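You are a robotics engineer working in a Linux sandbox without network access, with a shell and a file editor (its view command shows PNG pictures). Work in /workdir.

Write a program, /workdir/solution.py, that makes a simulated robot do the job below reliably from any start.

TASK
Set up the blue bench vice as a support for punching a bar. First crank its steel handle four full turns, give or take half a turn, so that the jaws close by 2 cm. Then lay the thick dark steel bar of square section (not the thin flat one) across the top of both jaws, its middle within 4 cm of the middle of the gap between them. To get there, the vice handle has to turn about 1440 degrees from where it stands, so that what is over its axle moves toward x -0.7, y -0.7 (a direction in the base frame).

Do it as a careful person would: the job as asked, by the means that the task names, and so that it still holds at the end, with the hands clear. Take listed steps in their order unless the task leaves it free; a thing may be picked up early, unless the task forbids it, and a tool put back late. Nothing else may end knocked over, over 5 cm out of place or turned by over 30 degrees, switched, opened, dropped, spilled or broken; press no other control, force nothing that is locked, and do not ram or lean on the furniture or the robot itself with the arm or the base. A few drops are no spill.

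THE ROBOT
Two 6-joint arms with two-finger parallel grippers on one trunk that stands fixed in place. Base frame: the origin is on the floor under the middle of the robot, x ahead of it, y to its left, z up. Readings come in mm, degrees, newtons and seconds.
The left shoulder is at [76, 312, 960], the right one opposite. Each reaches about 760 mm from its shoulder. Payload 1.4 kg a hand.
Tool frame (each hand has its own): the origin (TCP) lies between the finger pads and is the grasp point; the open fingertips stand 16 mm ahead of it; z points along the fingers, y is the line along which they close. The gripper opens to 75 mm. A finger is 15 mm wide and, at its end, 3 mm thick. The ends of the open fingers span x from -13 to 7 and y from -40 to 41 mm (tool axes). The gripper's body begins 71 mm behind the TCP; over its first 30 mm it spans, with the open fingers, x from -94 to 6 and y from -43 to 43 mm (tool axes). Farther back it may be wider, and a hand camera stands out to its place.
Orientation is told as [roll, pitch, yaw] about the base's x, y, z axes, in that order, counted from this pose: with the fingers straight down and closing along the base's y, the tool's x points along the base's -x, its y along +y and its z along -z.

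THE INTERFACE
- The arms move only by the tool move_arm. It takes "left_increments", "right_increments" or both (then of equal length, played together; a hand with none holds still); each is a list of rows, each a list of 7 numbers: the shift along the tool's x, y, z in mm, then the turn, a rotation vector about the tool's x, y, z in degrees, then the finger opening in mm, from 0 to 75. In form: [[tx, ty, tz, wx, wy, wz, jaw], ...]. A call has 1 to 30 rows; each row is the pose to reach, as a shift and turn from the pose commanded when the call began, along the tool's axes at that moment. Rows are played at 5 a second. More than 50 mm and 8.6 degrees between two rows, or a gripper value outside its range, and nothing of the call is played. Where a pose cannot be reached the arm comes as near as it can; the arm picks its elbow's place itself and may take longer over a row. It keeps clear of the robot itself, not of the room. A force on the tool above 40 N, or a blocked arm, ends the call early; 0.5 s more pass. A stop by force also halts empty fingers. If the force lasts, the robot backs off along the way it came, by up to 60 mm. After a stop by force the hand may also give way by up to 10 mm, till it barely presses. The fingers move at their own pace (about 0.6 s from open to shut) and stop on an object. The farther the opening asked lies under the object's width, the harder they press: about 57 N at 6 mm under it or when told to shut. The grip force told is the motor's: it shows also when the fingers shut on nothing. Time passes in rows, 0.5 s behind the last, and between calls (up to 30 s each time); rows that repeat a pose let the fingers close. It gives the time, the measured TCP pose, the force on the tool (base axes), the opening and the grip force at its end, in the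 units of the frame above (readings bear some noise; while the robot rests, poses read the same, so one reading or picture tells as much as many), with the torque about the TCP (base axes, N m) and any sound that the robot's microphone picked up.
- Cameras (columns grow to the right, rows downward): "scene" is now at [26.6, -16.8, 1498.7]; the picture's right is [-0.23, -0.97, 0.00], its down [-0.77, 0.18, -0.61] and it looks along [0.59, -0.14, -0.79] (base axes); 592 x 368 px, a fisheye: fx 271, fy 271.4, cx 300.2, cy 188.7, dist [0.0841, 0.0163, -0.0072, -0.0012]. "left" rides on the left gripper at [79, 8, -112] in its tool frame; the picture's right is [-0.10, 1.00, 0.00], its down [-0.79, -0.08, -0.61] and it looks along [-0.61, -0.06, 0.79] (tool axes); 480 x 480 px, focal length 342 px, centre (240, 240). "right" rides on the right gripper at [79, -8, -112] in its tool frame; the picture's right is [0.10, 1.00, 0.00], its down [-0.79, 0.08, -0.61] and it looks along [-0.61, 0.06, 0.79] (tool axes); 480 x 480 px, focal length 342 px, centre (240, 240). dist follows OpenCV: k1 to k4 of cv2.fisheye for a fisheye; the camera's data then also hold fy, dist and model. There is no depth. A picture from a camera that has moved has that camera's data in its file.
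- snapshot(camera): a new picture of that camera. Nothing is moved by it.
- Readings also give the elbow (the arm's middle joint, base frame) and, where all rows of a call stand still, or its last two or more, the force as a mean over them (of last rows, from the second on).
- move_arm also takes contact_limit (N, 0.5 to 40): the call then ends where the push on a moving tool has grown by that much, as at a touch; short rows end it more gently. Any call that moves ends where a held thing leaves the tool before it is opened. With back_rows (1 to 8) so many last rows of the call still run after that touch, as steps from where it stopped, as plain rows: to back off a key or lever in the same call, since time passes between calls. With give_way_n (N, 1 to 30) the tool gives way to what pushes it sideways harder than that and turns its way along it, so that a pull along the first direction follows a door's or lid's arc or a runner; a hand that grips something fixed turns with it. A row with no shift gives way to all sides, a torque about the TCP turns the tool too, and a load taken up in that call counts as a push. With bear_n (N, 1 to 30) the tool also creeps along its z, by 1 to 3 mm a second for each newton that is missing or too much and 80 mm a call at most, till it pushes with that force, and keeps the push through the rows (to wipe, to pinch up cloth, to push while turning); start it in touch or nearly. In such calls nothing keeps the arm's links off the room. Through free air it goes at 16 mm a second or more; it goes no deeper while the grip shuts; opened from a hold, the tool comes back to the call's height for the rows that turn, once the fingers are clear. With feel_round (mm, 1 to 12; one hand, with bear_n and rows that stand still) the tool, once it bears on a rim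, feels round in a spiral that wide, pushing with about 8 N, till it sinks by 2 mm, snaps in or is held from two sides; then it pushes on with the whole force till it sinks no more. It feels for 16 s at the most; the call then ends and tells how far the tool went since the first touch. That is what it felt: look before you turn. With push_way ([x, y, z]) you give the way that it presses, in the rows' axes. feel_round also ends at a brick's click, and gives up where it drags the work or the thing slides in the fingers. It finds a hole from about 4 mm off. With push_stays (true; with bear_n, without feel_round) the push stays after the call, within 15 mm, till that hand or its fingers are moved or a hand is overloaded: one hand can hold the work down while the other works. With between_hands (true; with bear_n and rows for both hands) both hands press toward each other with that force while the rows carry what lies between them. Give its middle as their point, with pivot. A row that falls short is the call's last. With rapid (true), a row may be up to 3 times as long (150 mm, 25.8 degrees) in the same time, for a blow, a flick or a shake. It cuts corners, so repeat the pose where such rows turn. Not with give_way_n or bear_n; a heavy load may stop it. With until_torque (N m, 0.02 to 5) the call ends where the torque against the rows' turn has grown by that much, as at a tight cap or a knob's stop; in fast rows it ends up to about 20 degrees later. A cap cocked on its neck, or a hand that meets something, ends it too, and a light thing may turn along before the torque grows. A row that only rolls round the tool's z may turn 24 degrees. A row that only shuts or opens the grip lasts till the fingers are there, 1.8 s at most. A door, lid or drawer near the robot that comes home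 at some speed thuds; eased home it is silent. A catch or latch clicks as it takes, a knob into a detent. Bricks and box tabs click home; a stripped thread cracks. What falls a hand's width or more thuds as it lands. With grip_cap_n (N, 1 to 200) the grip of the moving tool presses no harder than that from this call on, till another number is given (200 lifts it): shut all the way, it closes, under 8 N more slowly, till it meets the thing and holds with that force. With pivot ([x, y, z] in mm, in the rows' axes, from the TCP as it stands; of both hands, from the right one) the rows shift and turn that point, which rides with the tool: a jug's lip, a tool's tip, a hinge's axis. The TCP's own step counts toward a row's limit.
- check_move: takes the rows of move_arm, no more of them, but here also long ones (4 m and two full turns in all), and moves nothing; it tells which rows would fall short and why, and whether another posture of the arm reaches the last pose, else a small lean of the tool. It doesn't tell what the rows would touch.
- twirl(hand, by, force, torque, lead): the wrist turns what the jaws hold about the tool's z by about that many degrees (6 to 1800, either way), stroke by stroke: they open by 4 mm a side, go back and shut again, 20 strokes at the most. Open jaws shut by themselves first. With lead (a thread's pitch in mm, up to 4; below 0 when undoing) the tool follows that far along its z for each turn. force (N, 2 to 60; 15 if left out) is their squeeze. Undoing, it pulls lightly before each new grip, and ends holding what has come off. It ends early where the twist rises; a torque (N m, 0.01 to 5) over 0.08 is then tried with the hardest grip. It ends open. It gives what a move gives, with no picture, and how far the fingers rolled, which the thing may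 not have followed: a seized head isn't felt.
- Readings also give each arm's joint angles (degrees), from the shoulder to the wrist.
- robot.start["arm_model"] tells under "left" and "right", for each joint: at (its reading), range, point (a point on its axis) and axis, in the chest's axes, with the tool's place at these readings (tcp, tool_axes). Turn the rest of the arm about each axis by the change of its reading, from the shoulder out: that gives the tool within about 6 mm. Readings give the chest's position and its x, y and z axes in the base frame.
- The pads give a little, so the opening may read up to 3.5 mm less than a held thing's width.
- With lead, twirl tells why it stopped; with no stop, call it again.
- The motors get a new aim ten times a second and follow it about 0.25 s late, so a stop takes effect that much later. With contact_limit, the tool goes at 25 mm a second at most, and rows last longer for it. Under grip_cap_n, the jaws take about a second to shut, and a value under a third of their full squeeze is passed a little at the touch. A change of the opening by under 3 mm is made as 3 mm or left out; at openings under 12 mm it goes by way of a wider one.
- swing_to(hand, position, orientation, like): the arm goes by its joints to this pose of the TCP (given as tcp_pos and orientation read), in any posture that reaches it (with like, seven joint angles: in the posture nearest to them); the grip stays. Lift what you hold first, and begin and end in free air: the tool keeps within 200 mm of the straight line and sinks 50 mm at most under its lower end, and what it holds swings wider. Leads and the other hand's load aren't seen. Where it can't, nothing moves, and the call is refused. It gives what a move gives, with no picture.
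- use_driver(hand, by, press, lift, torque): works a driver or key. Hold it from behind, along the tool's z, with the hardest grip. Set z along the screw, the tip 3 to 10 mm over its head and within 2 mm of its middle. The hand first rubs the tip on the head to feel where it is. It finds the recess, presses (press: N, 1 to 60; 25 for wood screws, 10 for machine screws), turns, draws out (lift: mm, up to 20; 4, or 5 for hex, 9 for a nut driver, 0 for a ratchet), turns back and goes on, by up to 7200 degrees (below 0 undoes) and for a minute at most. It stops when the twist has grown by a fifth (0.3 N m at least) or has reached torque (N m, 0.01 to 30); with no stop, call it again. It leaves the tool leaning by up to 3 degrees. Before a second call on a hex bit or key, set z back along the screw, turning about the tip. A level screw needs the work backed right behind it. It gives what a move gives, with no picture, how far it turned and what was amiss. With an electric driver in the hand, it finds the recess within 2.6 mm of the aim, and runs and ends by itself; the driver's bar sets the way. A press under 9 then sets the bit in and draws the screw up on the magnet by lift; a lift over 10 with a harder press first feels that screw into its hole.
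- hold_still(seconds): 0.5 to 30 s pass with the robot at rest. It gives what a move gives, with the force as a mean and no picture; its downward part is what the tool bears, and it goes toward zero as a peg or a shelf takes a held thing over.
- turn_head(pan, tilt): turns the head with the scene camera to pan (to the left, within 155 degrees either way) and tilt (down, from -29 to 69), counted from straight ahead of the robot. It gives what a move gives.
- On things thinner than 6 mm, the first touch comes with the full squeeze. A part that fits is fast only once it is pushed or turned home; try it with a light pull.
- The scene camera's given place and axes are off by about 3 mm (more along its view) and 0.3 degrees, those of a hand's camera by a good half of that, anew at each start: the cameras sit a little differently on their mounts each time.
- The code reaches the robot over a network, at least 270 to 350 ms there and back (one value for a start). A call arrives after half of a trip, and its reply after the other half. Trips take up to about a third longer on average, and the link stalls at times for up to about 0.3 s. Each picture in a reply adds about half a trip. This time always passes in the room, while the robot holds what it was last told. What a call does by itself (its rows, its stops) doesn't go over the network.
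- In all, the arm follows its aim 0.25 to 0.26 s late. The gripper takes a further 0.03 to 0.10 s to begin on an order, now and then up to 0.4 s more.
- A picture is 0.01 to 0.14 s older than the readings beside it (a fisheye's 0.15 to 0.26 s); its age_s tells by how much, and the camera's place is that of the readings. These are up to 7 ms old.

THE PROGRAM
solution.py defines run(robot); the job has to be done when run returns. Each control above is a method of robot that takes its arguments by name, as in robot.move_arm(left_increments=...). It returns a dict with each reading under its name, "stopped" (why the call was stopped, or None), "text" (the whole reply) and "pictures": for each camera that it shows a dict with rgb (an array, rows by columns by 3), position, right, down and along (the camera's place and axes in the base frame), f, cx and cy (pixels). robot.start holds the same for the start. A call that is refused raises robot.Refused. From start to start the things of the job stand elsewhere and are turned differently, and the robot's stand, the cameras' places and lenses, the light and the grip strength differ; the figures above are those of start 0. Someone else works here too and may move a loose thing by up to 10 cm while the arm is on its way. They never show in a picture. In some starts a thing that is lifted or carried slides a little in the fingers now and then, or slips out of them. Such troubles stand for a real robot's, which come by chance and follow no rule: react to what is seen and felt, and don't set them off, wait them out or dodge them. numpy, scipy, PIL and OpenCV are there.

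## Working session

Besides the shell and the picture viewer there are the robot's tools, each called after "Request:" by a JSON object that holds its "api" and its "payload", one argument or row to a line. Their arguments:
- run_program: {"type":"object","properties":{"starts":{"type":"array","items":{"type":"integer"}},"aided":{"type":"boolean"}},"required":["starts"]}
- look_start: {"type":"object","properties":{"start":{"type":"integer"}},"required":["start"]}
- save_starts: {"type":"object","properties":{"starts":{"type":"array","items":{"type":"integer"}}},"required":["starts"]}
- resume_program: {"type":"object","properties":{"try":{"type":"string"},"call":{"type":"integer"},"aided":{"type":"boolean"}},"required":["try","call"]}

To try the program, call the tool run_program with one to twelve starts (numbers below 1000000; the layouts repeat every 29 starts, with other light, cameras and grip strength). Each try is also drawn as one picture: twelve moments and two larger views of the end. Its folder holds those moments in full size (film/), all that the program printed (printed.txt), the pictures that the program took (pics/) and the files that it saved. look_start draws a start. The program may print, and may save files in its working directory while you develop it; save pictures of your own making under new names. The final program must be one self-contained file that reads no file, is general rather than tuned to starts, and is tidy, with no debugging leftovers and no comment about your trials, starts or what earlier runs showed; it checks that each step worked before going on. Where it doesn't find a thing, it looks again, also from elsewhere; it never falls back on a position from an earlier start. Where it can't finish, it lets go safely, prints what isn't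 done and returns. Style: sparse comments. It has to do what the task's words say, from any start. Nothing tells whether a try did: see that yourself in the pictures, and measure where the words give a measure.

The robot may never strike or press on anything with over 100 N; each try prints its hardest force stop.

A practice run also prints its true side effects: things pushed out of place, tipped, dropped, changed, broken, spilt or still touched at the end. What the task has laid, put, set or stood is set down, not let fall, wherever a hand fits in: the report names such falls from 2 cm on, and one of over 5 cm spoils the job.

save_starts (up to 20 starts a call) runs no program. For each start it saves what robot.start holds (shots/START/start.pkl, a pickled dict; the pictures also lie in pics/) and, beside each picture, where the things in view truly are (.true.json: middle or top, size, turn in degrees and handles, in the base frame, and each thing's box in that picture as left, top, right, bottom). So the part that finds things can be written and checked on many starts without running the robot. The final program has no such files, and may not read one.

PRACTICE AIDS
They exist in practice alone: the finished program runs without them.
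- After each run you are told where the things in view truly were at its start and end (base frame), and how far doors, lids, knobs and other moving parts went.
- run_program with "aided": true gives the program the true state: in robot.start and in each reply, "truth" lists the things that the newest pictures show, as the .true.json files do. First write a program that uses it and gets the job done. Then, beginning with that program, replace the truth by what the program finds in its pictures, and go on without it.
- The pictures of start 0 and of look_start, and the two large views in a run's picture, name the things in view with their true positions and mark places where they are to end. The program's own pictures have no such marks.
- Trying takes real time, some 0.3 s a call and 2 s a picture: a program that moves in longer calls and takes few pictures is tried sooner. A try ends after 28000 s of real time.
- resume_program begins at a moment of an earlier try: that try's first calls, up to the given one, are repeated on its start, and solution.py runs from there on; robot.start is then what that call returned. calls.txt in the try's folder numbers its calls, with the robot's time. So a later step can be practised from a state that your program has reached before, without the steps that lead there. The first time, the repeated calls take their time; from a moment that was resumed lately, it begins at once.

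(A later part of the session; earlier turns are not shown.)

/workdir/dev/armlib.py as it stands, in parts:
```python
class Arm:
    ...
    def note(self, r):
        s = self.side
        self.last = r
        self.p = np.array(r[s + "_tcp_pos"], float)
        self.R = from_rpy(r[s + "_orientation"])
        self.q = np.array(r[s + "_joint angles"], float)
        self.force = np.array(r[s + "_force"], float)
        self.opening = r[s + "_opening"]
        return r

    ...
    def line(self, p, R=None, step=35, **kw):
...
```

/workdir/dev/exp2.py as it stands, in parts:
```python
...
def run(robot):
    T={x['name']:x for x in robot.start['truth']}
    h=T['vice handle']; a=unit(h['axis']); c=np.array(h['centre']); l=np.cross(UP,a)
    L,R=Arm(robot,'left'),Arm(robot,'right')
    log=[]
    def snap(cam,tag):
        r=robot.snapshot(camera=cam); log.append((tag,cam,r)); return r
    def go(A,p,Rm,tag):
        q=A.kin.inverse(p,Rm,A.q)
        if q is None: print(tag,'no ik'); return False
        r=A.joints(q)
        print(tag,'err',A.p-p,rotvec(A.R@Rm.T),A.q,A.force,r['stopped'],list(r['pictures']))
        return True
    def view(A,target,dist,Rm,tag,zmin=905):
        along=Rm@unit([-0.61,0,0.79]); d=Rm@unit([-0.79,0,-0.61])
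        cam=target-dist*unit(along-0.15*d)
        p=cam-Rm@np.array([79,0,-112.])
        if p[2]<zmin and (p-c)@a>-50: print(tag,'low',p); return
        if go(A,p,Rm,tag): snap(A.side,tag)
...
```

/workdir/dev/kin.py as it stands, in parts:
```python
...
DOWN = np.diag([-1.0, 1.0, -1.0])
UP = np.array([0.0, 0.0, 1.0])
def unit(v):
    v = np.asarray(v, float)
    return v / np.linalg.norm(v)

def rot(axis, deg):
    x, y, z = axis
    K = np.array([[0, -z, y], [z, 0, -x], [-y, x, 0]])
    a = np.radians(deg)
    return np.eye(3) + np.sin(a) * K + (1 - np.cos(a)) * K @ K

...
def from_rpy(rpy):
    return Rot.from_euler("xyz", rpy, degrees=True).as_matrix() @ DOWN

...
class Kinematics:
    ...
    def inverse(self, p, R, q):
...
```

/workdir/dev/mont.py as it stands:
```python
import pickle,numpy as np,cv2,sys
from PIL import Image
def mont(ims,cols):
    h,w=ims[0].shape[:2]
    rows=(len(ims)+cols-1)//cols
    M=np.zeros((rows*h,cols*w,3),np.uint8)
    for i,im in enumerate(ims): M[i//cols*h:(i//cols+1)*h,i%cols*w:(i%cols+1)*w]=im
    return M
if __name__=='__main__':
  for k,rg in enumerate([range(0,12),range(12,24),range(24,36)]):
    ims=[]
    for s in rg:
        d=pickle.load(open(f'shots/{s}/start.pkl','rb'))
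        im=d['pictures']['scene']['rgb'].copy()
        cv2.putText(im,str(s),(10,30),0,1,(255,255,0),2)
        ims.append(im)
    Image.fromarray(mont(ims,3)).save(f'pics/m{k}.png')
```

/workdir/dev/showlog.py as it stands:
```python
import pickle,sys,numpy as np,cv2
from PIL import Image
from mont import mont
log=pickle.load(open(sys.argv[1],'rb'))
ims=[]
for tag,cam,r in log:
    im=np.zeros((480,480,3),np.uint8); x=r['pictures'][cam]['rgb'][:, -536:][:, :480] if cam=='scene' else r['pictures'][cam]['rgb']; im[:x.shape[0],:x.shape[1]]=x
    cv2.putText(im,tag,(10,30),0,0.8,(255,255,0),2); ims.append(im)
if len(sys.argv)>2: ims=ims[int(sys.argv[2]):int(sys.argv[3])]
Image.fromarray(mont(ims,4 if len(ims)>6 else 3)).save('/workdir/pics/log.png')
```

```bash
cd /workdir/dev && cat > ws.py <<'E'
import pickle
from kin import *
d=pickle.load(open('../shots/0/start.pkl','rb'))
K=Kinematics(d,'right')
print('min forward lean (deg) of the tool by radius / height')
print('      ',' '.join('%4d'%r for r in range(150,751,50)))
for z in [775,820,860,900,940,980,1020,1060,1100]:
    row=[]
    for r in range(150,751,50):
        best=None; q=K.at.copy(); q[0]=0;q[6]=0
        for lean in range(60,-31,-3):
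            q1=K.inverse(np.array([60+r,-300,z]),rot([0,1,0],-lean)@DOWN,q)
            if q1 is not None: best=lean;q=q1
        row.append('%4s'%best)
    print('%5d '%z,' '.join(row))
E
python3 ws.py; python3 showlog.py ../runs/005_start0/log.pkl
```

```text
min forward lean (deg) of the tool by radius / height
        150  200  250  300  350  400  450  500  550  600  650  700  750
  775   -30  -30  -30  -30  -30  -18   -9    3   15   27   39   54 None
  820   -30  -30  -30  -30  -27  -15   -6    6   18   30   42   54 None
  860   -30  -30  -30  -30  -21  -12   -3    9   21   30   42   57 None
  900   -30  -30  -30  -24  -15   -9    0   12   24   33   45   57 None
  940   -30  -30  -21  -15   -9   -3    6   15   27   36   48   60 None
  980   -18  -15  -12   -9   -3    3   12   21   30   42   51 None None
 1020     0   -3   -3    0    6    9   18   24   36   45   57 None None
 1060    15    9    9    9   12   18   24   30   42   51   60 None None
 1100    27   21   18   18   21   24   30   39   48   57 None None None
```

View /workdir/pics/log.png

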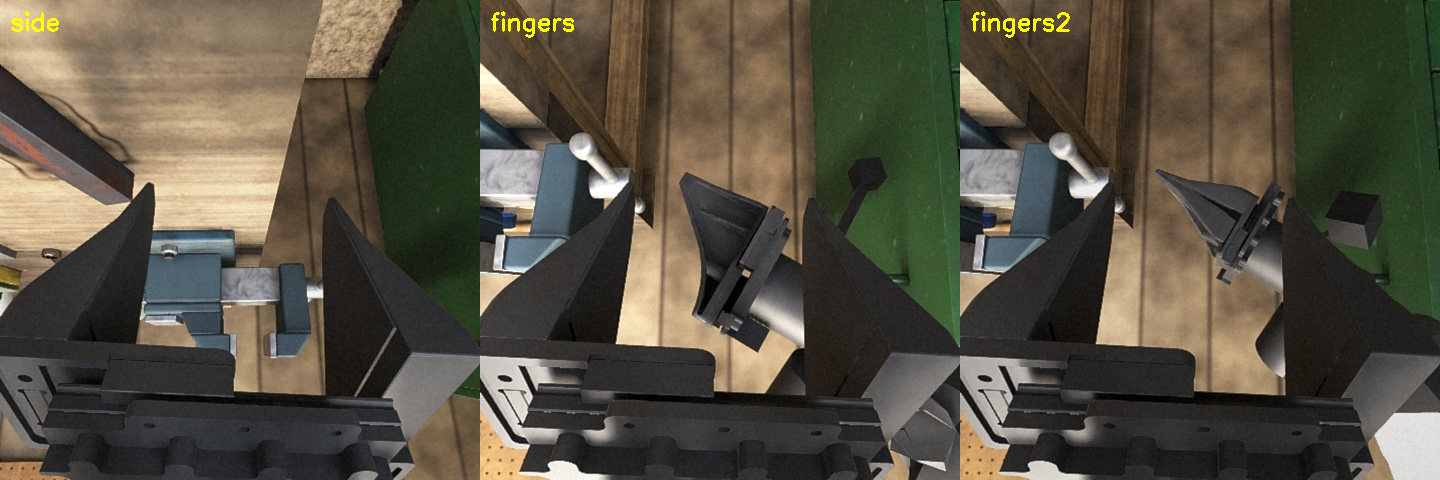

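```bash
cd /workdir/dev && cat > views.py <<'E'
import pickle,json,numpy as np
from kin import *
def load():
    V={}
    for run in ['004','005']:
        for tag,cam,r in pickle.load(open(f'/workdir/runs/{run}_start0/log.pkl','rb')):
            if cam!='scene': V[tag]=(r['pictures'][cam],0)
    for s,c in [(10,'right'),(14,'right'),(27,'left')]:
        V['s%d'%s]=(pickle.load(open(f'/workdir/shots/{s}/start.pkl','rb'))['pictures'][c],s)
    return V
def truth(s):
    return {x['name']:x for x in json.load(open(f'/workdir/shots/{s}/pics/000_scene.true.json'))['things']}
def vframe(s):
    h=truth(s)['vice handle']; a=unit(h['axis'])
    return np.array(h['pivot']),np.c_[a,np.cross(UP,a),UP]
CROP={'l3':(90,70,270),'f0':(130,120,270),'f1':(0,0,290),'f2':(200,0,290),'side':(130,180,210),'s14':(120,180,220),'s27':(270,70,210),'s10':(90,200,200),'fingers':(0,110,180),'f3':(100,80,310)}
def crop(im,k,n=630):
    import cv2
    x,y,w=CROP[k]
    c=cv2.resize(im[y:y+w,x:x+w],(n,n),interpolation=cv2.INTER_CUBIC)
    return (255*(c/255.)**0.7).astype(np.uint8)
if __name__=='__main__':
    import cv2
    from mont import mont
    from PIL import Image
    V=load(); ims=[]
    for k in ['l3','f1','f2','side','s14','s27']:
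        c=crop(V[k][0]['rgb'],k); x,y,w=CROP[k]
        for t in range(0,480,20):
            px=int((t-x+.5)*630/w); py=int((t-y+.5)*630/w)
            cv2.putText(c,str(t),(px-10,18),0,0.35,(255,255,0),1); cv2.line(c,(px,0),(px,6),(255,255,0))
            cv2.putText(c,str(t),(8,py+4),0,0.35,(255,255,0),1); cv2.line(c,(0,py),(6,py),(255,255,0))
        ims.append(c)
    Image.fromarray(mont(ims,3)).save('/workdir/pics/v.png')
E
python3 views.py
```

```text
(no output)
```

View /workdir/pics/v.png

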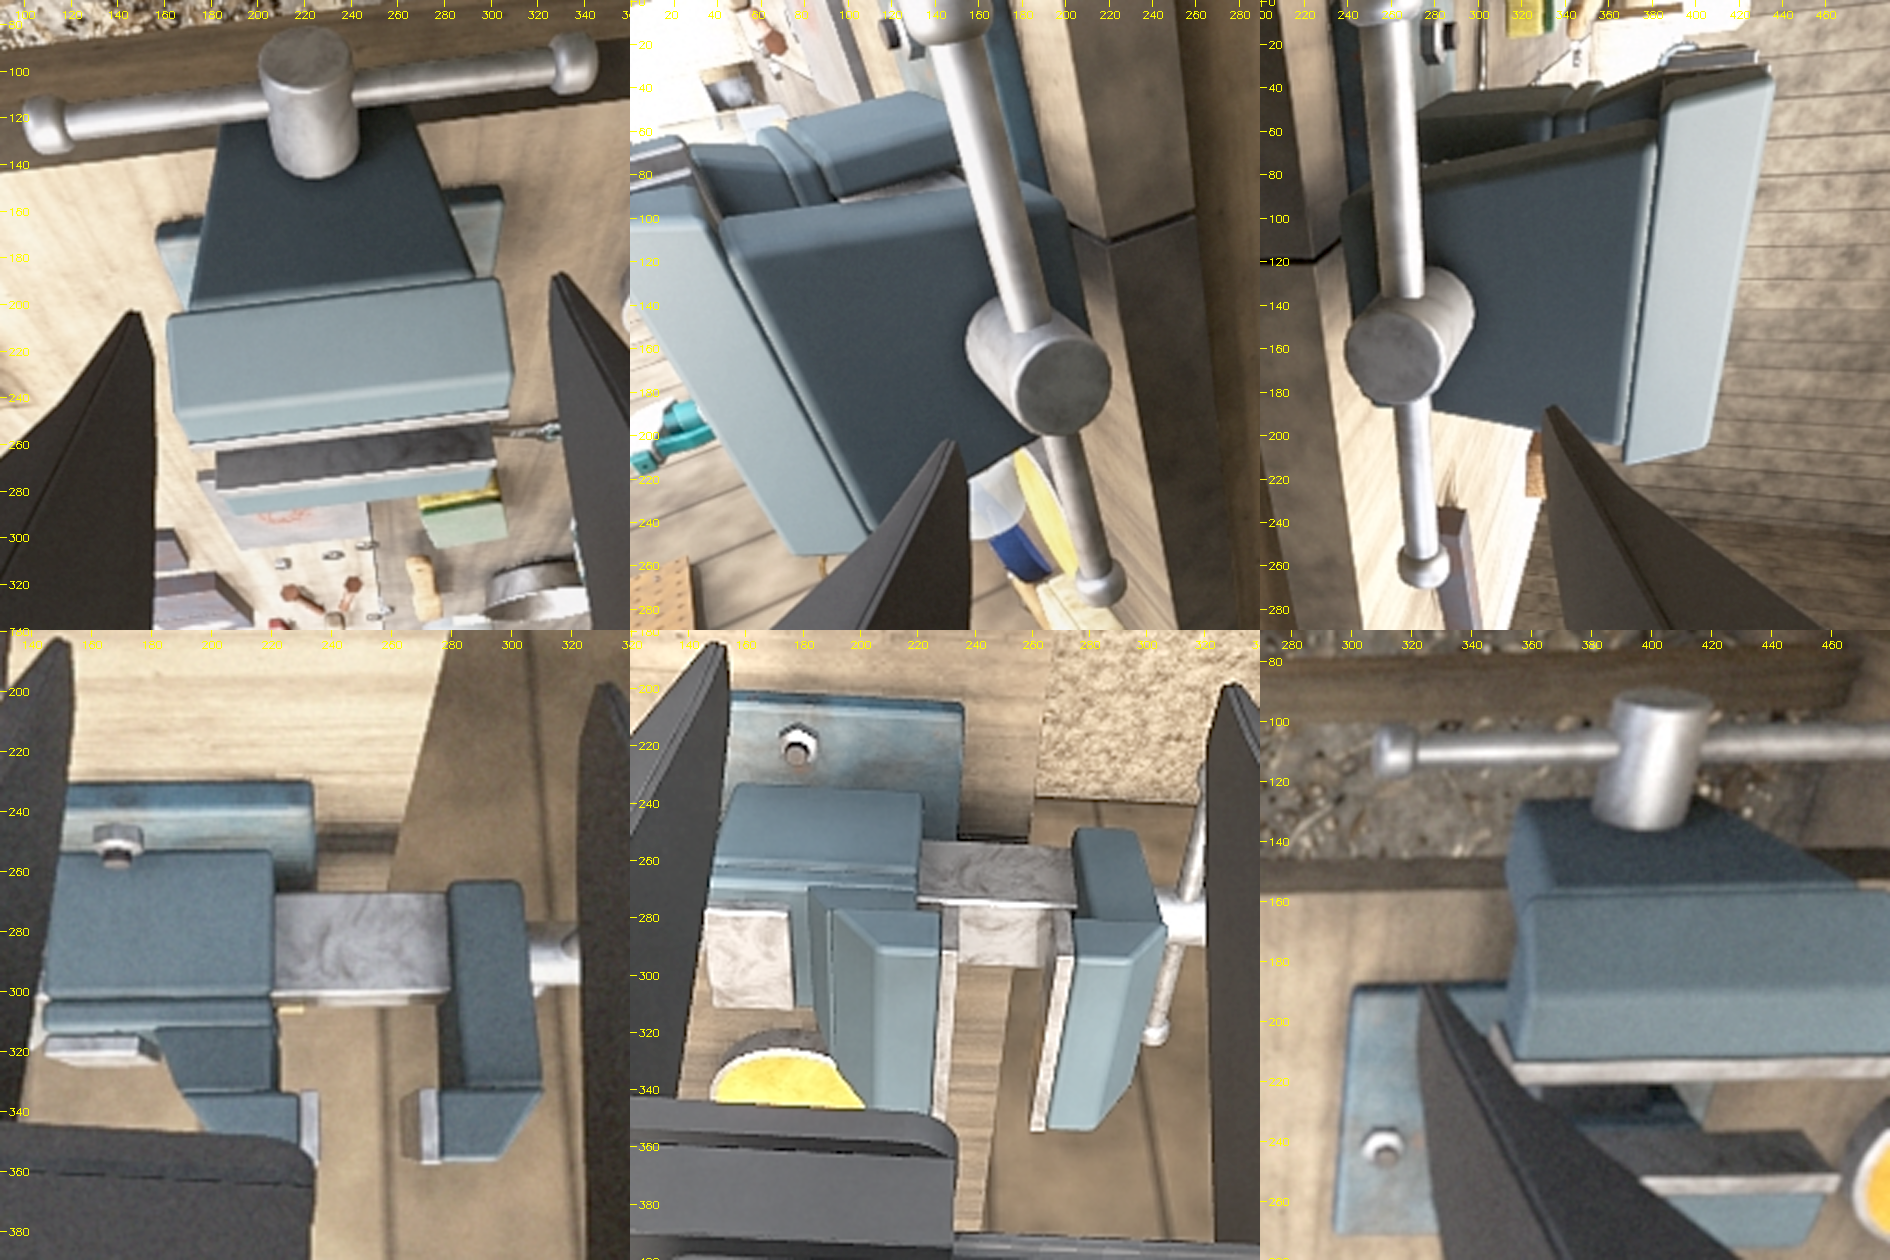

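```bash
cd /workdir/dev && cat > ba0.py <<'E'
from views import *
from scipy.optimize import least_squares
V=load()
P0=dict(L=68,ur=-21,uh=-36,p0=0,p1=22,wb=-25,wh=48,wt=70,hb=25,ht=42,h0=-1,h0t=12,hw=50,g0=36,g1=70,f0t=95,f0=108,b0=62,bw=62,bo0=75,bo1=150,bow=35,wbase=-42,an0=120,an1=150,anw=20,ant=35,boT=15,boTw=30)
def pts(p):
    D={}
    for n,s in (('-',-1),('+',1)):
        D.update({'knob'+n:(p['ur'],s*p['L'],0),'hfb'+n:(p['h0'],s*p['hw'],p['wh']),'htf'+n:(p['h0t'],s*p['hw'],p['wt']),
        'mpt'+n:(p['g0'],s*p['hw'],p['wt']),'mpb'+n:(p['g0'],s*p['hw'],p['wh']),'fpt'+n:(p['g1'],s*p['hw'],p['wt']),'fpb'+n:(p['g1'],s*p['hw'],p['wh']),
        'ftb'+n:(p['f0t'],s*p['hw'],p['wt']),'fbb'+n:(p['f0'],s*p['hw'],p['wh']),'base'+n:(p['b0'],s*p['bw'],-50),
        'ptf'+n:(p['p0'],s*p['ht'],p['wh']),'ptb'+n:(p['p1'],s*p['ht'],p['wh']),'pbf'+n:(p['p0'],s*p['hb'],p['wb']),'pbb'+n:(p['p1'],s*p['hb'],p['wb']),
        'bof'+n:(p['bo0'],s*p['bow'],p['wbase']),'bob'+n:(p['bo1'],s*p['bow'],p['wbase']),'boT'+n:(p['bo0'],s*p['boTw'],p['boT']),'anf'+n:(p['an0'],s*p['anw'],p['ant']),'anb'+n:(p['an1'],s*p['anw'],p['ant'])})
    D['hub']=(p['uh'],0,0)
    return D
picks={'l3':((0,0),{'knob-':(48,124),'knob+':(574,63),'hub':(305,56),'hfb-':(167,316),'hfb+':(499,280),'htf-':(174,415),'htf+':(514,375),'mpt-':(190,451),'mpt+':(509,417),'fpt-':(216,488),'fpt+':(497,458),'ftb-':(222,513),'ftb+':(495,487),'base-':(157,225),'base+':(500,186),'ptf-':(189,310),'ptf+':(473,278)}),
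'f1':((630,0),{'knob+':(1100,580),'hub':(1063,383),'hfb-':(700,215),'htf+':(795,553),'ptf-':(722,235),'pbf-':(1060,205)}),
'f2':((1260,0),{'knob-':(1423,566),'hub':(1394,357),'hfb-':(1625,463),'hfb+':(1664,105),'htf-':(1708,447),'htf+':(1773,75),'ptf-':(1622,445),'ptf+':(1657,130),'pbf-':(1372,402),'pbf+':(1342,203)}),
'side':((0,630),{'base-':(312,781),'bof-':(272,851),'boT-':(272,995),'pbf-':(520,882),'pbb-':(449,882),'ptf-':(538,1088),'ptb-':(443,1088),'hfb-':(542,1092),'htf-':(503,1160),'mpt-':(422,1162),'mpb-':(421,1090),'fpb-':(317,1091),'fbb-':(182,1092),'anb-':(47,1052),'anf-':(158,1052)}),
's14':((630,630),{'base-':(963,703),'bof-':(922,793),'bob-':(735,785),'pbf-':(1135,830),'pbb-':(1074,828),'hfb-':(1167,925),'htf-':(1137,957),'mpt-':(1059,957),'mpt+':(1031,1131),'htf+':(1094,1129),'hfb+':(1132,1085),'fpt-':(957,950),'ftb-':(877,952),'fbb-':(832,908),'knob+':(1155,1034),'anb-':(705,908),'anf-':(790,910),'anb+':(713,1006),'anf+':(795,1008),'boT-':(920,870)}),
's27':((1260,630),{'knob-':(1395,753),'hub':(1663,700),'pbf-':(1522,800),'hfb-':(1530,897),'mpt-':(1522,1083),'fpt+':(1840,1175),'ftb+':(1808,1245),'base-':(1352,984)})}
names=list(P0)
def cam(k,x):
    pic,s=V[k]; o,F=vframe(s)
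    Rc=np.array([pic['right'],pic['down'],pic['along']])@F
    return Rot.from_rotvec(x[:3],degrees=True).as_matrix()@Rc, F.T@(pic['position']-o)+x[3:], pic
def res(x):
    p=dict(zip(names,x)); D=pts(p); out=[]
    for i,(k,(off,pk)) in enumerate(picks.items()):
        y=x[len(names)+6*i:][:6]; Rc,C,pic=cam(k,y); x0,y0,w=CROP[k]
        for n,uv in pk.items():
            uv=(np.array(uv)-off+.5)*w/630-.5+(x0,y0)
            X=Rc@(np.array(D[n])-C)
            out+=list(pic['f']*X[:2]/X[2]+(pic['cx']-.5,pic['cy']-.5)-uv)
        out+=list(y[:3]/4)+list(y[3:]/10)
    out+=[(p['ur']+21)*5,(p['g1']-p['g0']-34)*0]+list((x[:len(names)]-list(P0.values()))/30)
    return np.array(out)
x=np.r_[list(P0.values()),np.zeros(6*len(picks))]
r=least_squares(res,x,loss='soft_l1')
print({n:round(float(v),1) for n,v in zip(names,r.x)}); print(np.round(r.x[len(names):].reshape(-1,6),1)); print(np.std(r.fun))
pickle.dump({k:r.x[len(names)+6*i:][:6] for i,k in enumerate(picks)},open('cam0.pkl','wb'))
E
python3 ba0.py
```

```text
{'L': 76.7, 'ur': -21.0, 'uh': -33.5, 'p0': 1.5, 'p1': 29.7, 'wb': -22.1, 'wh': 55.8, 'wt': 78.7, 'hb': 29.2, 'ht': 41.1, 'h0': 2.3, 'h0t': 17.6, 'hw': 48.5, 'g0': 44.5, 'g1': 79.3, 'f0t': 106.3, 'f0': 126.2, 'b0': 81.8, 'bw': 74.4, 'bo0': 96.5, 'bo1': 180.5, 'bow': 34.8, 'wbase': -33.8, 'an0': 144.2, 'an1': 179.0, 'anw': 27.7, 'ant': 40.1, 'boT': 21.1, 'boTw': 36.5}
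[[ -0.4  -1.7  -2.6  -0.   -3.9   6. ]
 [  1.9   2.   -1.   -1.1  -7.9  -3.6]
 [ -2.4   1.7  -1.9  -3.5  -6.8  14.6]
 [ -0.4   2.5  -4.6  -0.9 -12.2  -4.3]
 [ -2.1   2.4  -1.6  -7.8   3.3  10. ]
 [ -1.7  -2.1   4.1   3.1 -10.5   1.9]]
1.1619466321984362
```

```bash
cd /workdir/dev && cat > vis.py <<'E'
import cv2
from kin import *

class Shape:
    """Convex solids, each given by two matching outlines and a colour."""

    def __init__(self, solids):
        faces, edges, self.first, blue, base = [], [], [], [], 0
        for near, _, colour in solids:
            n, f = len(near), len(faces)
            self.first.append(f)
            blue.append(colour == "blue")
            faces += [(base, base + n // 3, base + 2 * n // 3, base), (base + n, base + n + n // 3, base + n + 2 * n // 3, base + n)]
            for k in range(n):
                i, j = base + k, base + (k + 1) % n
                faces.append((i, j, j + n, i + n))
                edges += [(i, j, f, f + 2 + k, 0), (i + n, j + n, f + 1, f + 2 + k, 0), (i, i + n, f + 2 + k, f + 2 + (k - 1) % n, n > 6)]
            base += 2 * n
        self.faces, self.edges, self.blue = np.array(faces), np.array(edges), np.array(blue)
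        self.owner = np.searchsorted(self.first, np.arange(len(faces)), "right") - 1
        V = corners(solids)
        self.sign = np.ones(len(faces))
        n, d = self.planes(V)
        middles = np.array([np.r_[a, b].mean(0) for a, b, _ in solids])
        self.sign = np.sign(d - (n * middles[self.owner]).sum(1))

    def planes(self, V):
        a, b, c, d = V[self.faces.T]
        n = np.cross(c - a, d - b)
        n *= (self.sign / np.linalg.norm(n, axis=1))[:, None]
        return n, (n * a).sum(1)

    def cast(self, V, rays, shrink=0.0):
        """Where rays from the origin first enter a solid, and which solid that is."""
        n, d = self.planes(V)
        slope = rays @ n.T + 1e-9
        t = (d - shrink) / slope
        enter = np.maximum.reduceat(np.where(slope < 0, t, 0), self.first, axis=1)
        leave = np.minimum.reduceat(np.where(slope > 0, t, np.inf), self.first, axis=1)
        enter[enter >= leave] = np.inf
        return enter.min(1), enter.argmin(1)

    def outline(self, V, view, gap=3.0):
        """Points on the edges that the view can see: corner, corner, share of the way."""
        facing = self.planes(V)[1] < 0
        i, j, f, g, smooth = self.edges.T
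        seen = np.where(smooth, facing[f] ^ facing[g], facing[f] | facing[g]) & (np.minimum(V[i, 2], V[j, 2]) > 20)
        i, j = i[seen], j[seen]
        count = np.round(np.linalg.norm(view.project(V[i]) - view.project(V[j]), axis=1) / gap).astype(int).clip(1, 200)
        t = np.concatenate([(np.arange(c) + 0.5) / c for c in count])[:, None]
        i, j = np.repeat(i, count), np.repeat(j, count)
        X = V[i] + t * (V[j] - V[i])
        free = self.cast(V, X, 0.2)[0] > 1
        return i[free], j[free], t[free]


def corners(solids):
    return np.concatenate([np.r_[a, b] for a, b, _ in solids]).astype(float)


def block(u, half, w, colour, top_u=None, top_half=None):
    def level(u, h, w):
        return np.array([[u[0], -h, w], [u[1], -h, w], [u[1], h, w], [u[0], h, w]], float)
    return level(u, half, w[0]), level(top_u or u, top_half or half, w[1]), colour


def rod(a, b, radius, side):
    a, b = np.array(a, float), np.array(b, float)
    other = np.cross(unit(b - a), side)
    ring = radius * (np.outer(np.cos(RING), side) + np.outer(np.sin(RING), other))
    return a + ring, b + ring, "steel"

RING = np.arange(16) * np.pi / 8

def sample(image, uv):
    uv = np.asarray(uv, np.float32)
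    return cv2.remap(image, uv[..., 0], uv[..., 1], cv2.INTER_LINEAR, borderMode=cv2.BORDER_REPLICATE)

class View:
    """A pinhole picture with its camera's place."""

    def __init__(self, rgb, axes, position, f, centre, clear=None):
        self.rgb, self.axes, self.position, self.f, self.centre = rgb, axes, position, f, np.array(centre, float)
        self.clear = np.ones(rgb.shape[:2], np.float32) if clear is None else clear.astype(np.float32)
        self.clear[[0, -1]] = self.clear[:, [0, -1]] = 0
        r, g, b = np.log(rgb.astype(np.float32) + 12).transpose(2, 0, 1)
        self.light = (r + g + b) / 3
        self.blue = cv2.GaussianBlur((g + b) / 2 - r, (0, 0), 1.0)
        self.tone = np.dstack([cv2.GaussianBlur(self.light, (0, 0), 0.8), 1.5 * self.blue])

    def local(self, X):
        return (X - self.position) @ self.axes.T

    def project(self, X):
        return self.f * X[..., :2] / X[..., 2:] + self.centre

    def rays(self, uv):
        return np.concatenate([(uv - self.centre) / self.f, np.ones(uv.shape[:-1] + (1,))], -1)

def camera_axes(pic):
    return Rot.from_matrix(np.array([pic["right"], pic["down"], pic["along"]])).as_matrix()

def fisheye_project(pic, X):
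    X = (X - pic["position"]) @ camera_axes(pic).T
    r = np.hypot(X[..., 0], X[..., 1]) + 1e-9
    th = np.arctan2(r, X[..., 2]).clip(0, 1.4)
    k = th * (1 + sum(c * th ** (2 * i + 2) for i, c in enumerate(pic["dist"]))) / r
    return np.stack([pic["f"] * k * X[..., 0] + pic["cx"] - OFF, pic["fy"] * k * X[..., 1] + pic["cy"] - OFF], -1)
OFF = 0.5

def close_up(pic, target, size=200, zoom=2.0):
    along = unit(target - pic["position"])
    right = unit(np.cross(along, UP))
    axes, f, mid = np.array([right, np.cross(along, right), along]), zoom * pic["f"], (size - 1) / 2
    grid = np.dstack(np.meshgrid(np.arange(size) - mid, np.arange(size) - mid) + (np.full((size, size), f),))
    uv = fisheye_project(pic, pic["position"] + grid @ axes).astype(np.float32)
    rgb = cv2.remap(pic["rgb"], uv[..., 0], uv[..., 1], cv2.INTER_CUBIC)
    inside = (uv >= 0).all(-1) & (uv <= np.array(pic["rgb"].shape[1::-1]) - 1).all(-1)
    return View(rgb, axes, pic["position"], f, (mid, mid), inside)

def edge_profile(view, shape, V, reach):
    i, j, t = shape.outline(V, view)
    uv = view.project(V[i] + t * (V[j] - V[i]))
    along = view.project(V[j]) - view.project(V[i])
    along /= np.linalg.norm(along, axis=1, keepdims=True) + 1e-9
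    normal = along[:, ::-1] * [1, -1]
    steps = np.arange(-reach - 1, reach + 1.1, 0.5)
    line = uv[:, None] + steps[:, None] * normal[:, None]
    ok = sample(view.clear, line).min(1) > 0.99
    tone = sum(sample(view.tone, line + s * along[:, None]) for s in (-1.5, 0, 1.5)) / 3
    strength = np.linalg.norm(tone[:, 4:] - tone[:, :-4], axis=2)
    return (i[ok], j[ok], t[ok]), uv[ok], normal[ok], steps[2:-2], strength[ok]

def edge_hits(steps, strength, spread):
    peak = (strength[:, 1:-1] >= strength[:, :-2]) & (strength[:, 1:-1] > strength[:, 2:])
    worth = peak * (strength / (strength + 0.1))[:, 1:-1] * np.exp(-0.5 * (steps[1:-1] / spread) ** 2)
    k, rows = worth.argmax(1) + 1, np.arange(len(worth))
    a, b, c = strength[rows, k - 1], strength[rows, k], strength[rows, k + 1]
    offset = steps[k] + 0.25 * ((a - c) / np.minimum(a - 2 * b + c, -1e-6)).clip(-1, 1)
    return offset, peak[rows, k - 1] * b ** 2 / (b ** 2 + 0.08 ** 2)
E
cat > model0.py <<'E'
from vis import *
P0=dict(L0=72,L1=82,kr=7.5,rr=5.2,hr=12,ur=-21,uh=-33.5,p0=1.5,p1=29.7,wb=-22,wh=56,wt=79,hb=29,ht=41,h0=2,h0t=17.6,hw=49,g0=44.5,g1=79.3,pl=6,f0t=106.3,f0=126,b0=82,b1=196,bw=74.4,wbase=-40,bo0=96.5,bo1=180.5,bow=35,bowt=35,boT=21,capT=33,capw=33,n0=96,n1=136,n1t=126,nw=33,nwt=41,an0=144,an1=179,anw=27.7,ant=40,sw=18,s0=-17,s1=17)
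def vice(p,travel=0,angle=0):
    s=travel; d=rot([1,0,0],angle)@[0,1,0]; c=np.array([p['ur']+s,0,0]); X=np.array([1.,0,0])
    m=lambda a,b:(a+s,b+s)
    return [rod([p['uh']+s,0,0],[p['p0']+s+1,0,0],p['hr'],d),rod(c-p['L0']*d,c+p['L0']*d,p['rr'],X),
      rod(c+p['L0']*d,c+p['L1']*d,p['kr'],X),rod(c-p['L0']*d,c-p['L1']*d,p['kr'],X),
      block(m(p['p0'],p['p1']),p['hb'],(p['wb'],p['wh']),'blue',None,p['ht']),
      block(m(p['h0'],p['g0']-p['pl']),p['hw'],(p['wh'],p['wt']),'blue',m(p['h0t'],p['g0']-p['pl'])),
      block(m(p['g0']-p['pl'],p['g0']),p['hw'],(p['wh'],p['wt']),'steel'),
      block((p['p1']+s,p['bo0']+2),p['sw'],(p['s0'],p['s1']),'steel'),
      block((p['g1'],p['g1']+p['pl']),p['hw'],(p['wh'],p['wt']),'steel'),
      block((p['g1']+p['pl'],p['f0']),p['hw'],(p['wh'],p['wt']),'blue',(p['g1']+p['pl'],p['f0t'])),
      block((p['n0'],p['n1']),p['nw'],(p['capT'],p['wh']),'blue',(p['n0'],p['n1t']),p['nwt']),
      block((p['bo0'],p['bo1']),p['bow'],(p['wbase'],p['capT']),'blue',None,p['bowt']),
      block((p['an0'],p['an1']),p['anw'],(p['capT'],p['ant']),'steel'),
      block((p['b0'],p['b1']),p['bw'],(-50,p['wbase']),'blue')]
def draw(view,shape,V,scale=1,box=None):
    i,j,t=shape.outline(V,view,1.5/scale*2)
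    uv=view.project(V[i]+t*(V[j]-V[i]))
    im=view.rgb.copy(); 
    im=(255*(im/255.)**0.75*(0.6+0.4*view.clear[...,None])).astype(np.uint8)
    if box: x,y,w=box; im=im[y:y+w,x:x+w]; uv=uv-(x,y)
    im=cv2.resize(im,None,fx=scale,fy=scale,interpolation=cv2.INTER_CUBIC)
    for u in (uv+.5)*scale-.5:
        if np.abs(u).max()<5000: cv2.circle(im,(int(round(u[0])),int(round(u[1]))),0,(255,0,0),-1)
    return im
E
cat > grip.py <<'E'
import pickle,numpy as np,cv2
from PIL import Image
from mont import mont
ims=[]
for c in ['left','right']:
    S=np.array([pickle.load(open(f'/workdir/shots/{s}/start.pkl','rb'))['pictures'][c]['rgb'] for s in range(40)]).astype(float)
    m=S.mean(0); m=(255*(m/255)**0.6).astype(np.uint8)
    m=cv2.resize(m,None,fx=1.5,fy=1.5)
    for t in range(0,480,40):
        cv2.putText(m,str(t),(int(t*1.5),12),0,0.4,(255,255,0)); cv2.putText(m,str(t),(0,int(t*1.5)),0,0.4,(255,255,0))
        for u in range(0,480,40): cv2.circle(m,(int(t*1.5),int(u*1.5)),1,(255,0,0),-1)
    ims.append(m)
    print([round(pickle.load(open(f'/workdir/shots/{s}/start.pkl','rb'))['pictures'][c]['f']) for s in range(40)])
Image.fromarray(mont(ims,2)).save('/workdir/pics/g.png')
from kin import *
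for s in range(0,40,5):
    d=pickle.load(open(f'/workdir/shots/{s}/start.pkl','rb'))
    for c in ['left','right']:
        p=d['pictures'][c]; R=from_rpy(d[c+'_orientation'])
        print(s,c,np.round(R.T@(p['position']-d[c+'_tcp_pos']),1),np.round(R.T@p['along'],3),np.round(R.T@p['right'],3),p['cx'],p['cy'],p['rgb'].shape,end=' | ')
    p=d['pictures']['scene']; print(p['f'],p['cx'],p['cy'],p['rgb'].shape)
d=pickle.load(open(f'/workdir/shots/27/start.pkl','rb')); print(d['text'])
E
python3 grip.py
```

```text
[342, 342, 342, 342, 342, 342, 342, 342, 342, 342, 342, 342, 342, 342, 342, 342, 342, 342, 342, 342, 342, 342, 342, 342, 342, 342, 342, 342, 342, 342, 342, 342, 342, 342, 342, 342, 342, 342, 342, 342]
[342, 342, 342, 342, 342, 342, 342, 342, 342, 342, 342, 342, 342, 342, 342, 342, 342, 342, 342, 342, 342, 342, 342, 342, 342, 342, 342, 342, 342, 342, 342, 342, 342, 342, 342, 342, 342, 342, 342, 342]
0 left [  79.2    8.1 -112. ] [-0.609 -0.057  0.792] [-0.096  0.995 -0.002] 240.0 240.0 (480, 480, 3) | 0 right [  78.6   -7.7 -113.3] [-0.608  0.063  0.792] [ 0.1    0.995 -0.002] 240.0 240.0 (480, 480, 3) | 271.0 300.2 188.7 (368, 592, 3)
5 left [  79.3    7.3 -111.5] [-0.609 -0.061  0.791] [-0.099  0.995  0.   ] 240.0 240.0 (480, 480, 3) | 5 right [  79.2   -7.5 -113.2] [-0.609  0.058  0.791] [0.097 0.995 0.001] 240.0 240.0 (480, 480, 3) | 271.0 300.2 188.7 (368, 592, 3)
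10 left [  78.6    8.4 -111.3] [-0.609 -0.06   0.791] [-0.098  0.995  0.   ] 240.0 240.0 (480, 480, 3) | 10 right [  78.6   -7.8 -113.6] [-0.609  0.06   0.791] [ 0.097  0.995 -0.001] 240.0 240.0 (480, 480, 3) | 271.0 300.2 188.7 (368, 592, 3)
15 left [  79.6    8.  -111.5] [-0.61  -0.059  0.79 ] [-0.097  0.995 -0.001] 240.0 240.0 (480, 480, 3) | 15 right [  79.2   -7.7 -113.3] [-0.61  0.06  0.79] [ 0.096  0.995 -0.001] 240.0 240.0 (480, 480, 3) | 271.0 300.2 188.7 (368, 592, 3)
20 left [  78.9    8.2 -111.3] [-0.609 -0.059  0.791] [-0.097  0.995 -0.001] 240.0 240.0 (480, 480, 3) | 20 right [  78.9   -7.4 -113.2] [-0.61   0.061  0.79 ] [ 0.099  0.995 -0.001] 240.0 240.0 (480, 480, 3) | 271.0 300.2 188.7 (368, 592, 3)
25 left [  78.9    8.4 -111.6] [-0.61  -0.061  0.79 ] [-0.098  0.995  0.001] 240.0 240.0 (480, 480, 3) | 25 right [  78.8   -7.9 -113.2] [-0.61   0.059  0.79 ] [0.097 0.995 0.001] 240.0 240.0 (480, 480, 3) | 271.0 300.2 188.7 (368, 592, 3)
30 left [  79.2    7.7 -111.6] [-0.611 -0.058  0.79 ] [-0.096  0.995 -0.002] 240.0 240.0 (480, 480, 3) | 30 right [  79.    -7.6 -113.2] [-0.61   0.061  0.79 ] [ 0.099  0.995 -0.001] 240.0 240.0 (480, 480, 3) | 271.0 300.2 188.7 (368, 592, 3)
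35 left [  79.5    8.  -111.9] [-0.609 -0.059  0.791] [-0.098  0.995 -0.001] 240.0 240.0 (480, 480, 3) | 35 right [  79.    -7.4 -113.3] [-0.608  0.06   0.792] [ 0.098  0.995 -0.   ] 240.0 240.0 (480, 480, 3) | 271.0 300.2 188.7 (368, 592, 3)
time: 0.0
left_tcp_pos: [302.0, 374.3, 1009.6]
left_orientation: [0.4, -0.2, -0.6]
left_force: [0.4, -0.3, 0.1]
left_ft_torque: [0.01, 0.01, 0.0]
left_opening: 74.9
left_grasp_force: 0.0
left_joint angles: [-14.3, 5.1, 0.0, 92.5, 82.1, 90.4, -14.9]
left_elbow: [101.9, 311.0, 1223.0]
right_tcp_pos: [397.2, -303.2, 884.3]
right_orientation: [-0.5, 0.0, 0.0]
right_force: [-0.1, -0.2, -1.2]
right_ft_torque: [-0.02, 0.0, 0.01]
right_opening: 74.9
right_grasp_force: 0.0
right_joint angles: [-0.3, 26.8, 0.0, 93.3, 59.8, 90.5, -0.3]
right_elbow: [199.1, -301.0, 1195.8]
chest position: [-0.1, -0.0, 960.1]
chest axes: [[1.0, 0.0, 0.0], [0.0, 1.0, 0.0], [0.0, 0.0, 1.0]]
head pan, tilt: [38.5, 64.7]
```

View /workdir/pics/g.png

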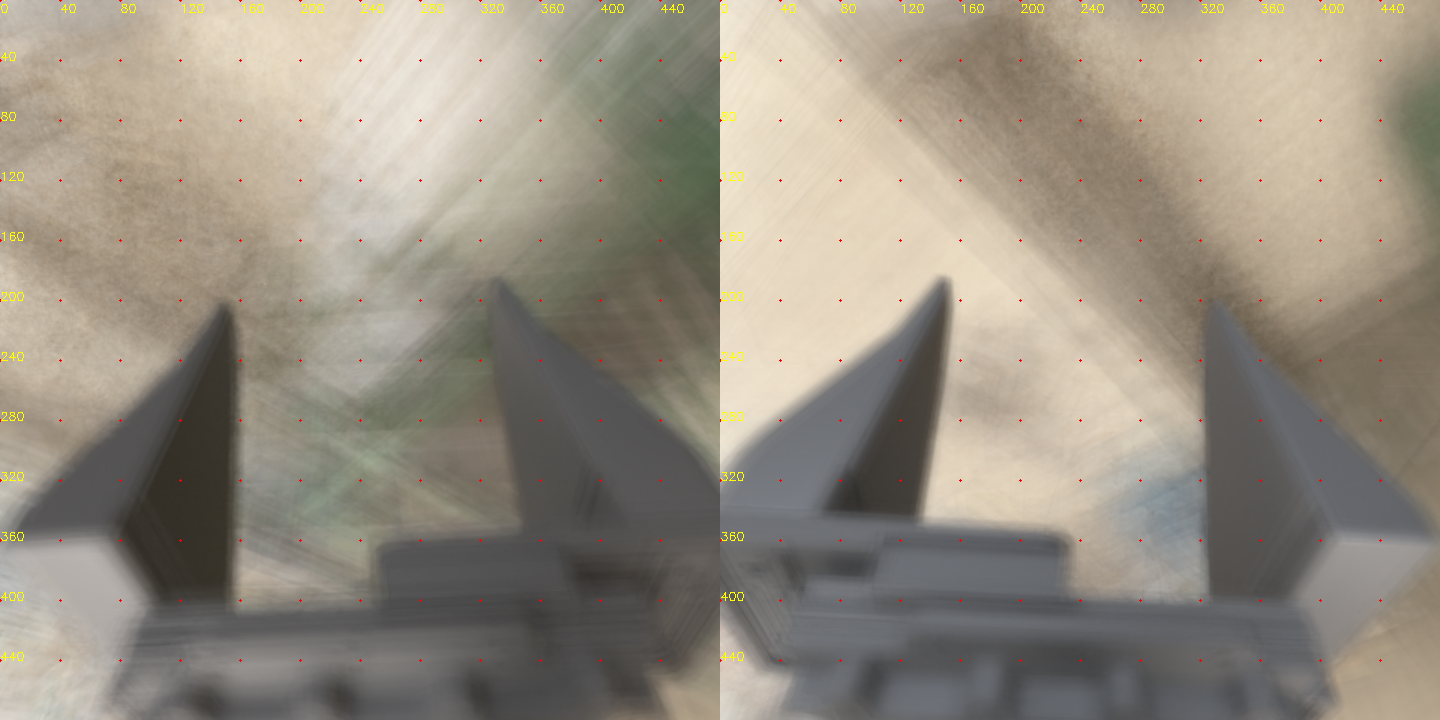

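```bash
cd /workdir/dev && cat >> vis.py <<'E'

def hand_view(pic, p, R, opening):
    """A hand camera's picture, with the gripper masked out."""
    view = View(pic["rgb"], camera_axes(pic), pic["position"], pic["f"], (pic["cx"] - OFF, pic["cy"] - OFF))
    y = opening / 2
    parts = [[(x, s * (y + thick), z) for z, xs, t in ((16, (-9, 6), 3), (-61, (-70, 6), 24)) for x in xs for thick in (0, t)] for s in (-1, 1)]
    parts.append([(x, y, z) for x in (-94, 8) for y in (-90, 90) for z in (-100, -61)])
    blind = np.zeros(view.clear.shape, np.uint8)
    for part in parts:
        uv = view.project(view.local(p + np.array(part) @ R.T))
        cv2.fillConvexPoly(blind, cv2.convexHull(uv.astype(np.int32)), 1)
    view.clear *= 1 - cv2.dilate(blind, np.ones((13, 13), np.uint8))
    return view
E
cat > ba1.py <<'E'
from model0 import *
import views,pickle,json
from mont import mont
from PIL import Image
D={}
for run in ['004','005']:
    for tag,cam,r in pickle.load(open(f'/workdir/runs/{run}_start0/log.pkl','rb')):
        if cam!='scene': D[tag]=(r,cam,0)
for s,c in [(10,'right'),(14,'right'),(27,'left')]:
    D['s%d'%s]=(pickle.load(open(f'/workdir/shots/{s}/start.pkl','rb')),c,s)
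cam0=pickle.load(open('cam0.pkl','rb'))
items=[]
for k in cam0:
    r,c,s=D[k]
    v=hand_view(r['pictures'][c],np.array(r[c+'_tcp_pos']),from_rpy(r[c+'_orientation']),r[c+'_opening'])
    items.append([k,v,views.vframe(s),cam0[k].copy(),np.r_[[4]*3,[10]*3],1.0])
for s in [0,1,2,4,11,12,13,15,16,18,20,21,22,23,26,29]:
    d=pickle.load(open(f'/workdir/shots/{s}/start.pkl','rb')); o,F=views.vframe(s)
    items.append(['sc%d'%s,close_up(d['pictures']['scene'],o+70*F[:,0],180),(o,F),np.zeros(6),np.r_[[.3]*3,[3]*3],0.5])
names=list(P0); x=np.array(list(P0.values()),float); x0=x.copy()
shape=Shape(vice(P0))
def place(Vm,it,y):
    k,v,(o,F),_,_,_=it
    return (v.local(o+(Vm-y[3:])@F.T))@Rot.from_rotvec(y[:3],degrees=True).as_matrix().T
for it_,spread in enumerate([4,3,3,2,2,1.5,1.5,1.2,1,1,1,1]):
    Vm=corners(vice(dict(zip(names,x))))
    dV=[corners(vice(dict(zip(names,x+0.01*np.eye(len(x))[n]))))for n in range(len(x))]
    N=len(x)+6*len(items); H=np.zeros((N,N)); g=np.zeros(N); rms=[]
    for n,it in enumerate(items):
        v,y=it[1],it[3]; V=place(Vm,it,y)
        (i,j,t),uv,nrm,steps,st=edge_profile(v,shape,V,int(2*spread)+1)
        off,w=edge_hits(steps,st,spread); w=w/(1+(off/spread)**2)*it[5]
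        f=lambda V:((v.project(V[i]+t*(V[j]-V[i]))-uv)*nrm).sum(1)/0.01
        J=np.zeros((len(uv),N))
        if it_>1:
            for m in range(len(x)): J[:,m]=f(place(dV[m],it,y))
        for m in range(6): J[:,len(x)+6*n+m]=f(place(Vm,it,y+0.01*np.eye(6)[m]))
        H+=J.T@(J*w[:,None])*0.3; g+=J.T@(w*off)*0.3
        sl=slice(len(x)+6*n,len(x)+6*n+6); H[sl,sl]+=np.diag(1/it[4]**2); g[sl]-=y/it[4]**2
        rms.append(np.sqrt((w*off**2).sum()/w.sum()))
    pr=np.full(len(x),1/4.**2); pr[names.index('ur')]=100
    H[:len(x),:len(x)]+=np.diag(pr); g[:len(x)]-=pr*(x-x0)
    d=np.linalg.solve(H,g); x+=d[:len(x)]
    for n,it in enumerate(items): it[3]=it[3]+d[len(x)+6*n:][:6]
print(np.round(rms,2))
P={n:round(float(v),1) for n,v in zip(names,x)}; print(P)
print(np.round([it[3] for it in items[:6]],1)); print(np.round(np.mean([it[3] for it in items[6:]],0),2),np.round(np.std([it[3] for it in items[6:]],0),2))
json.dump(P,open('P.json','w'))
Vm=corners(vice(P)); ims=[]
for it in items[:8]:
    box=views.CROP.get(it[0],(10,10,160))
    ims.append(cv2.resize(draw(it[1],shape,place(Vm,it,it[3]),480/box[2],box),(480,480)))
Image.fromarray(mont(ims,4)).save('/workdir/pics/v.png')
E
time python3 ba1.py
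```

```text
Traceback (most recent call last):
  File "/workdir/dev/ba1.py", line 15, in <module>
    v=hand_view(r['pictures'][c],np.array(r[c+'_tcp_pos']),from_rpy(r[c+'_orientation']),r[c+'_opening'])
                                          ~^^^^^^^^^^^^^^
KeyError: 'left_tcp_pos'

real	0m0.586s
user	0m0.703s
sys	0m0.068s
```

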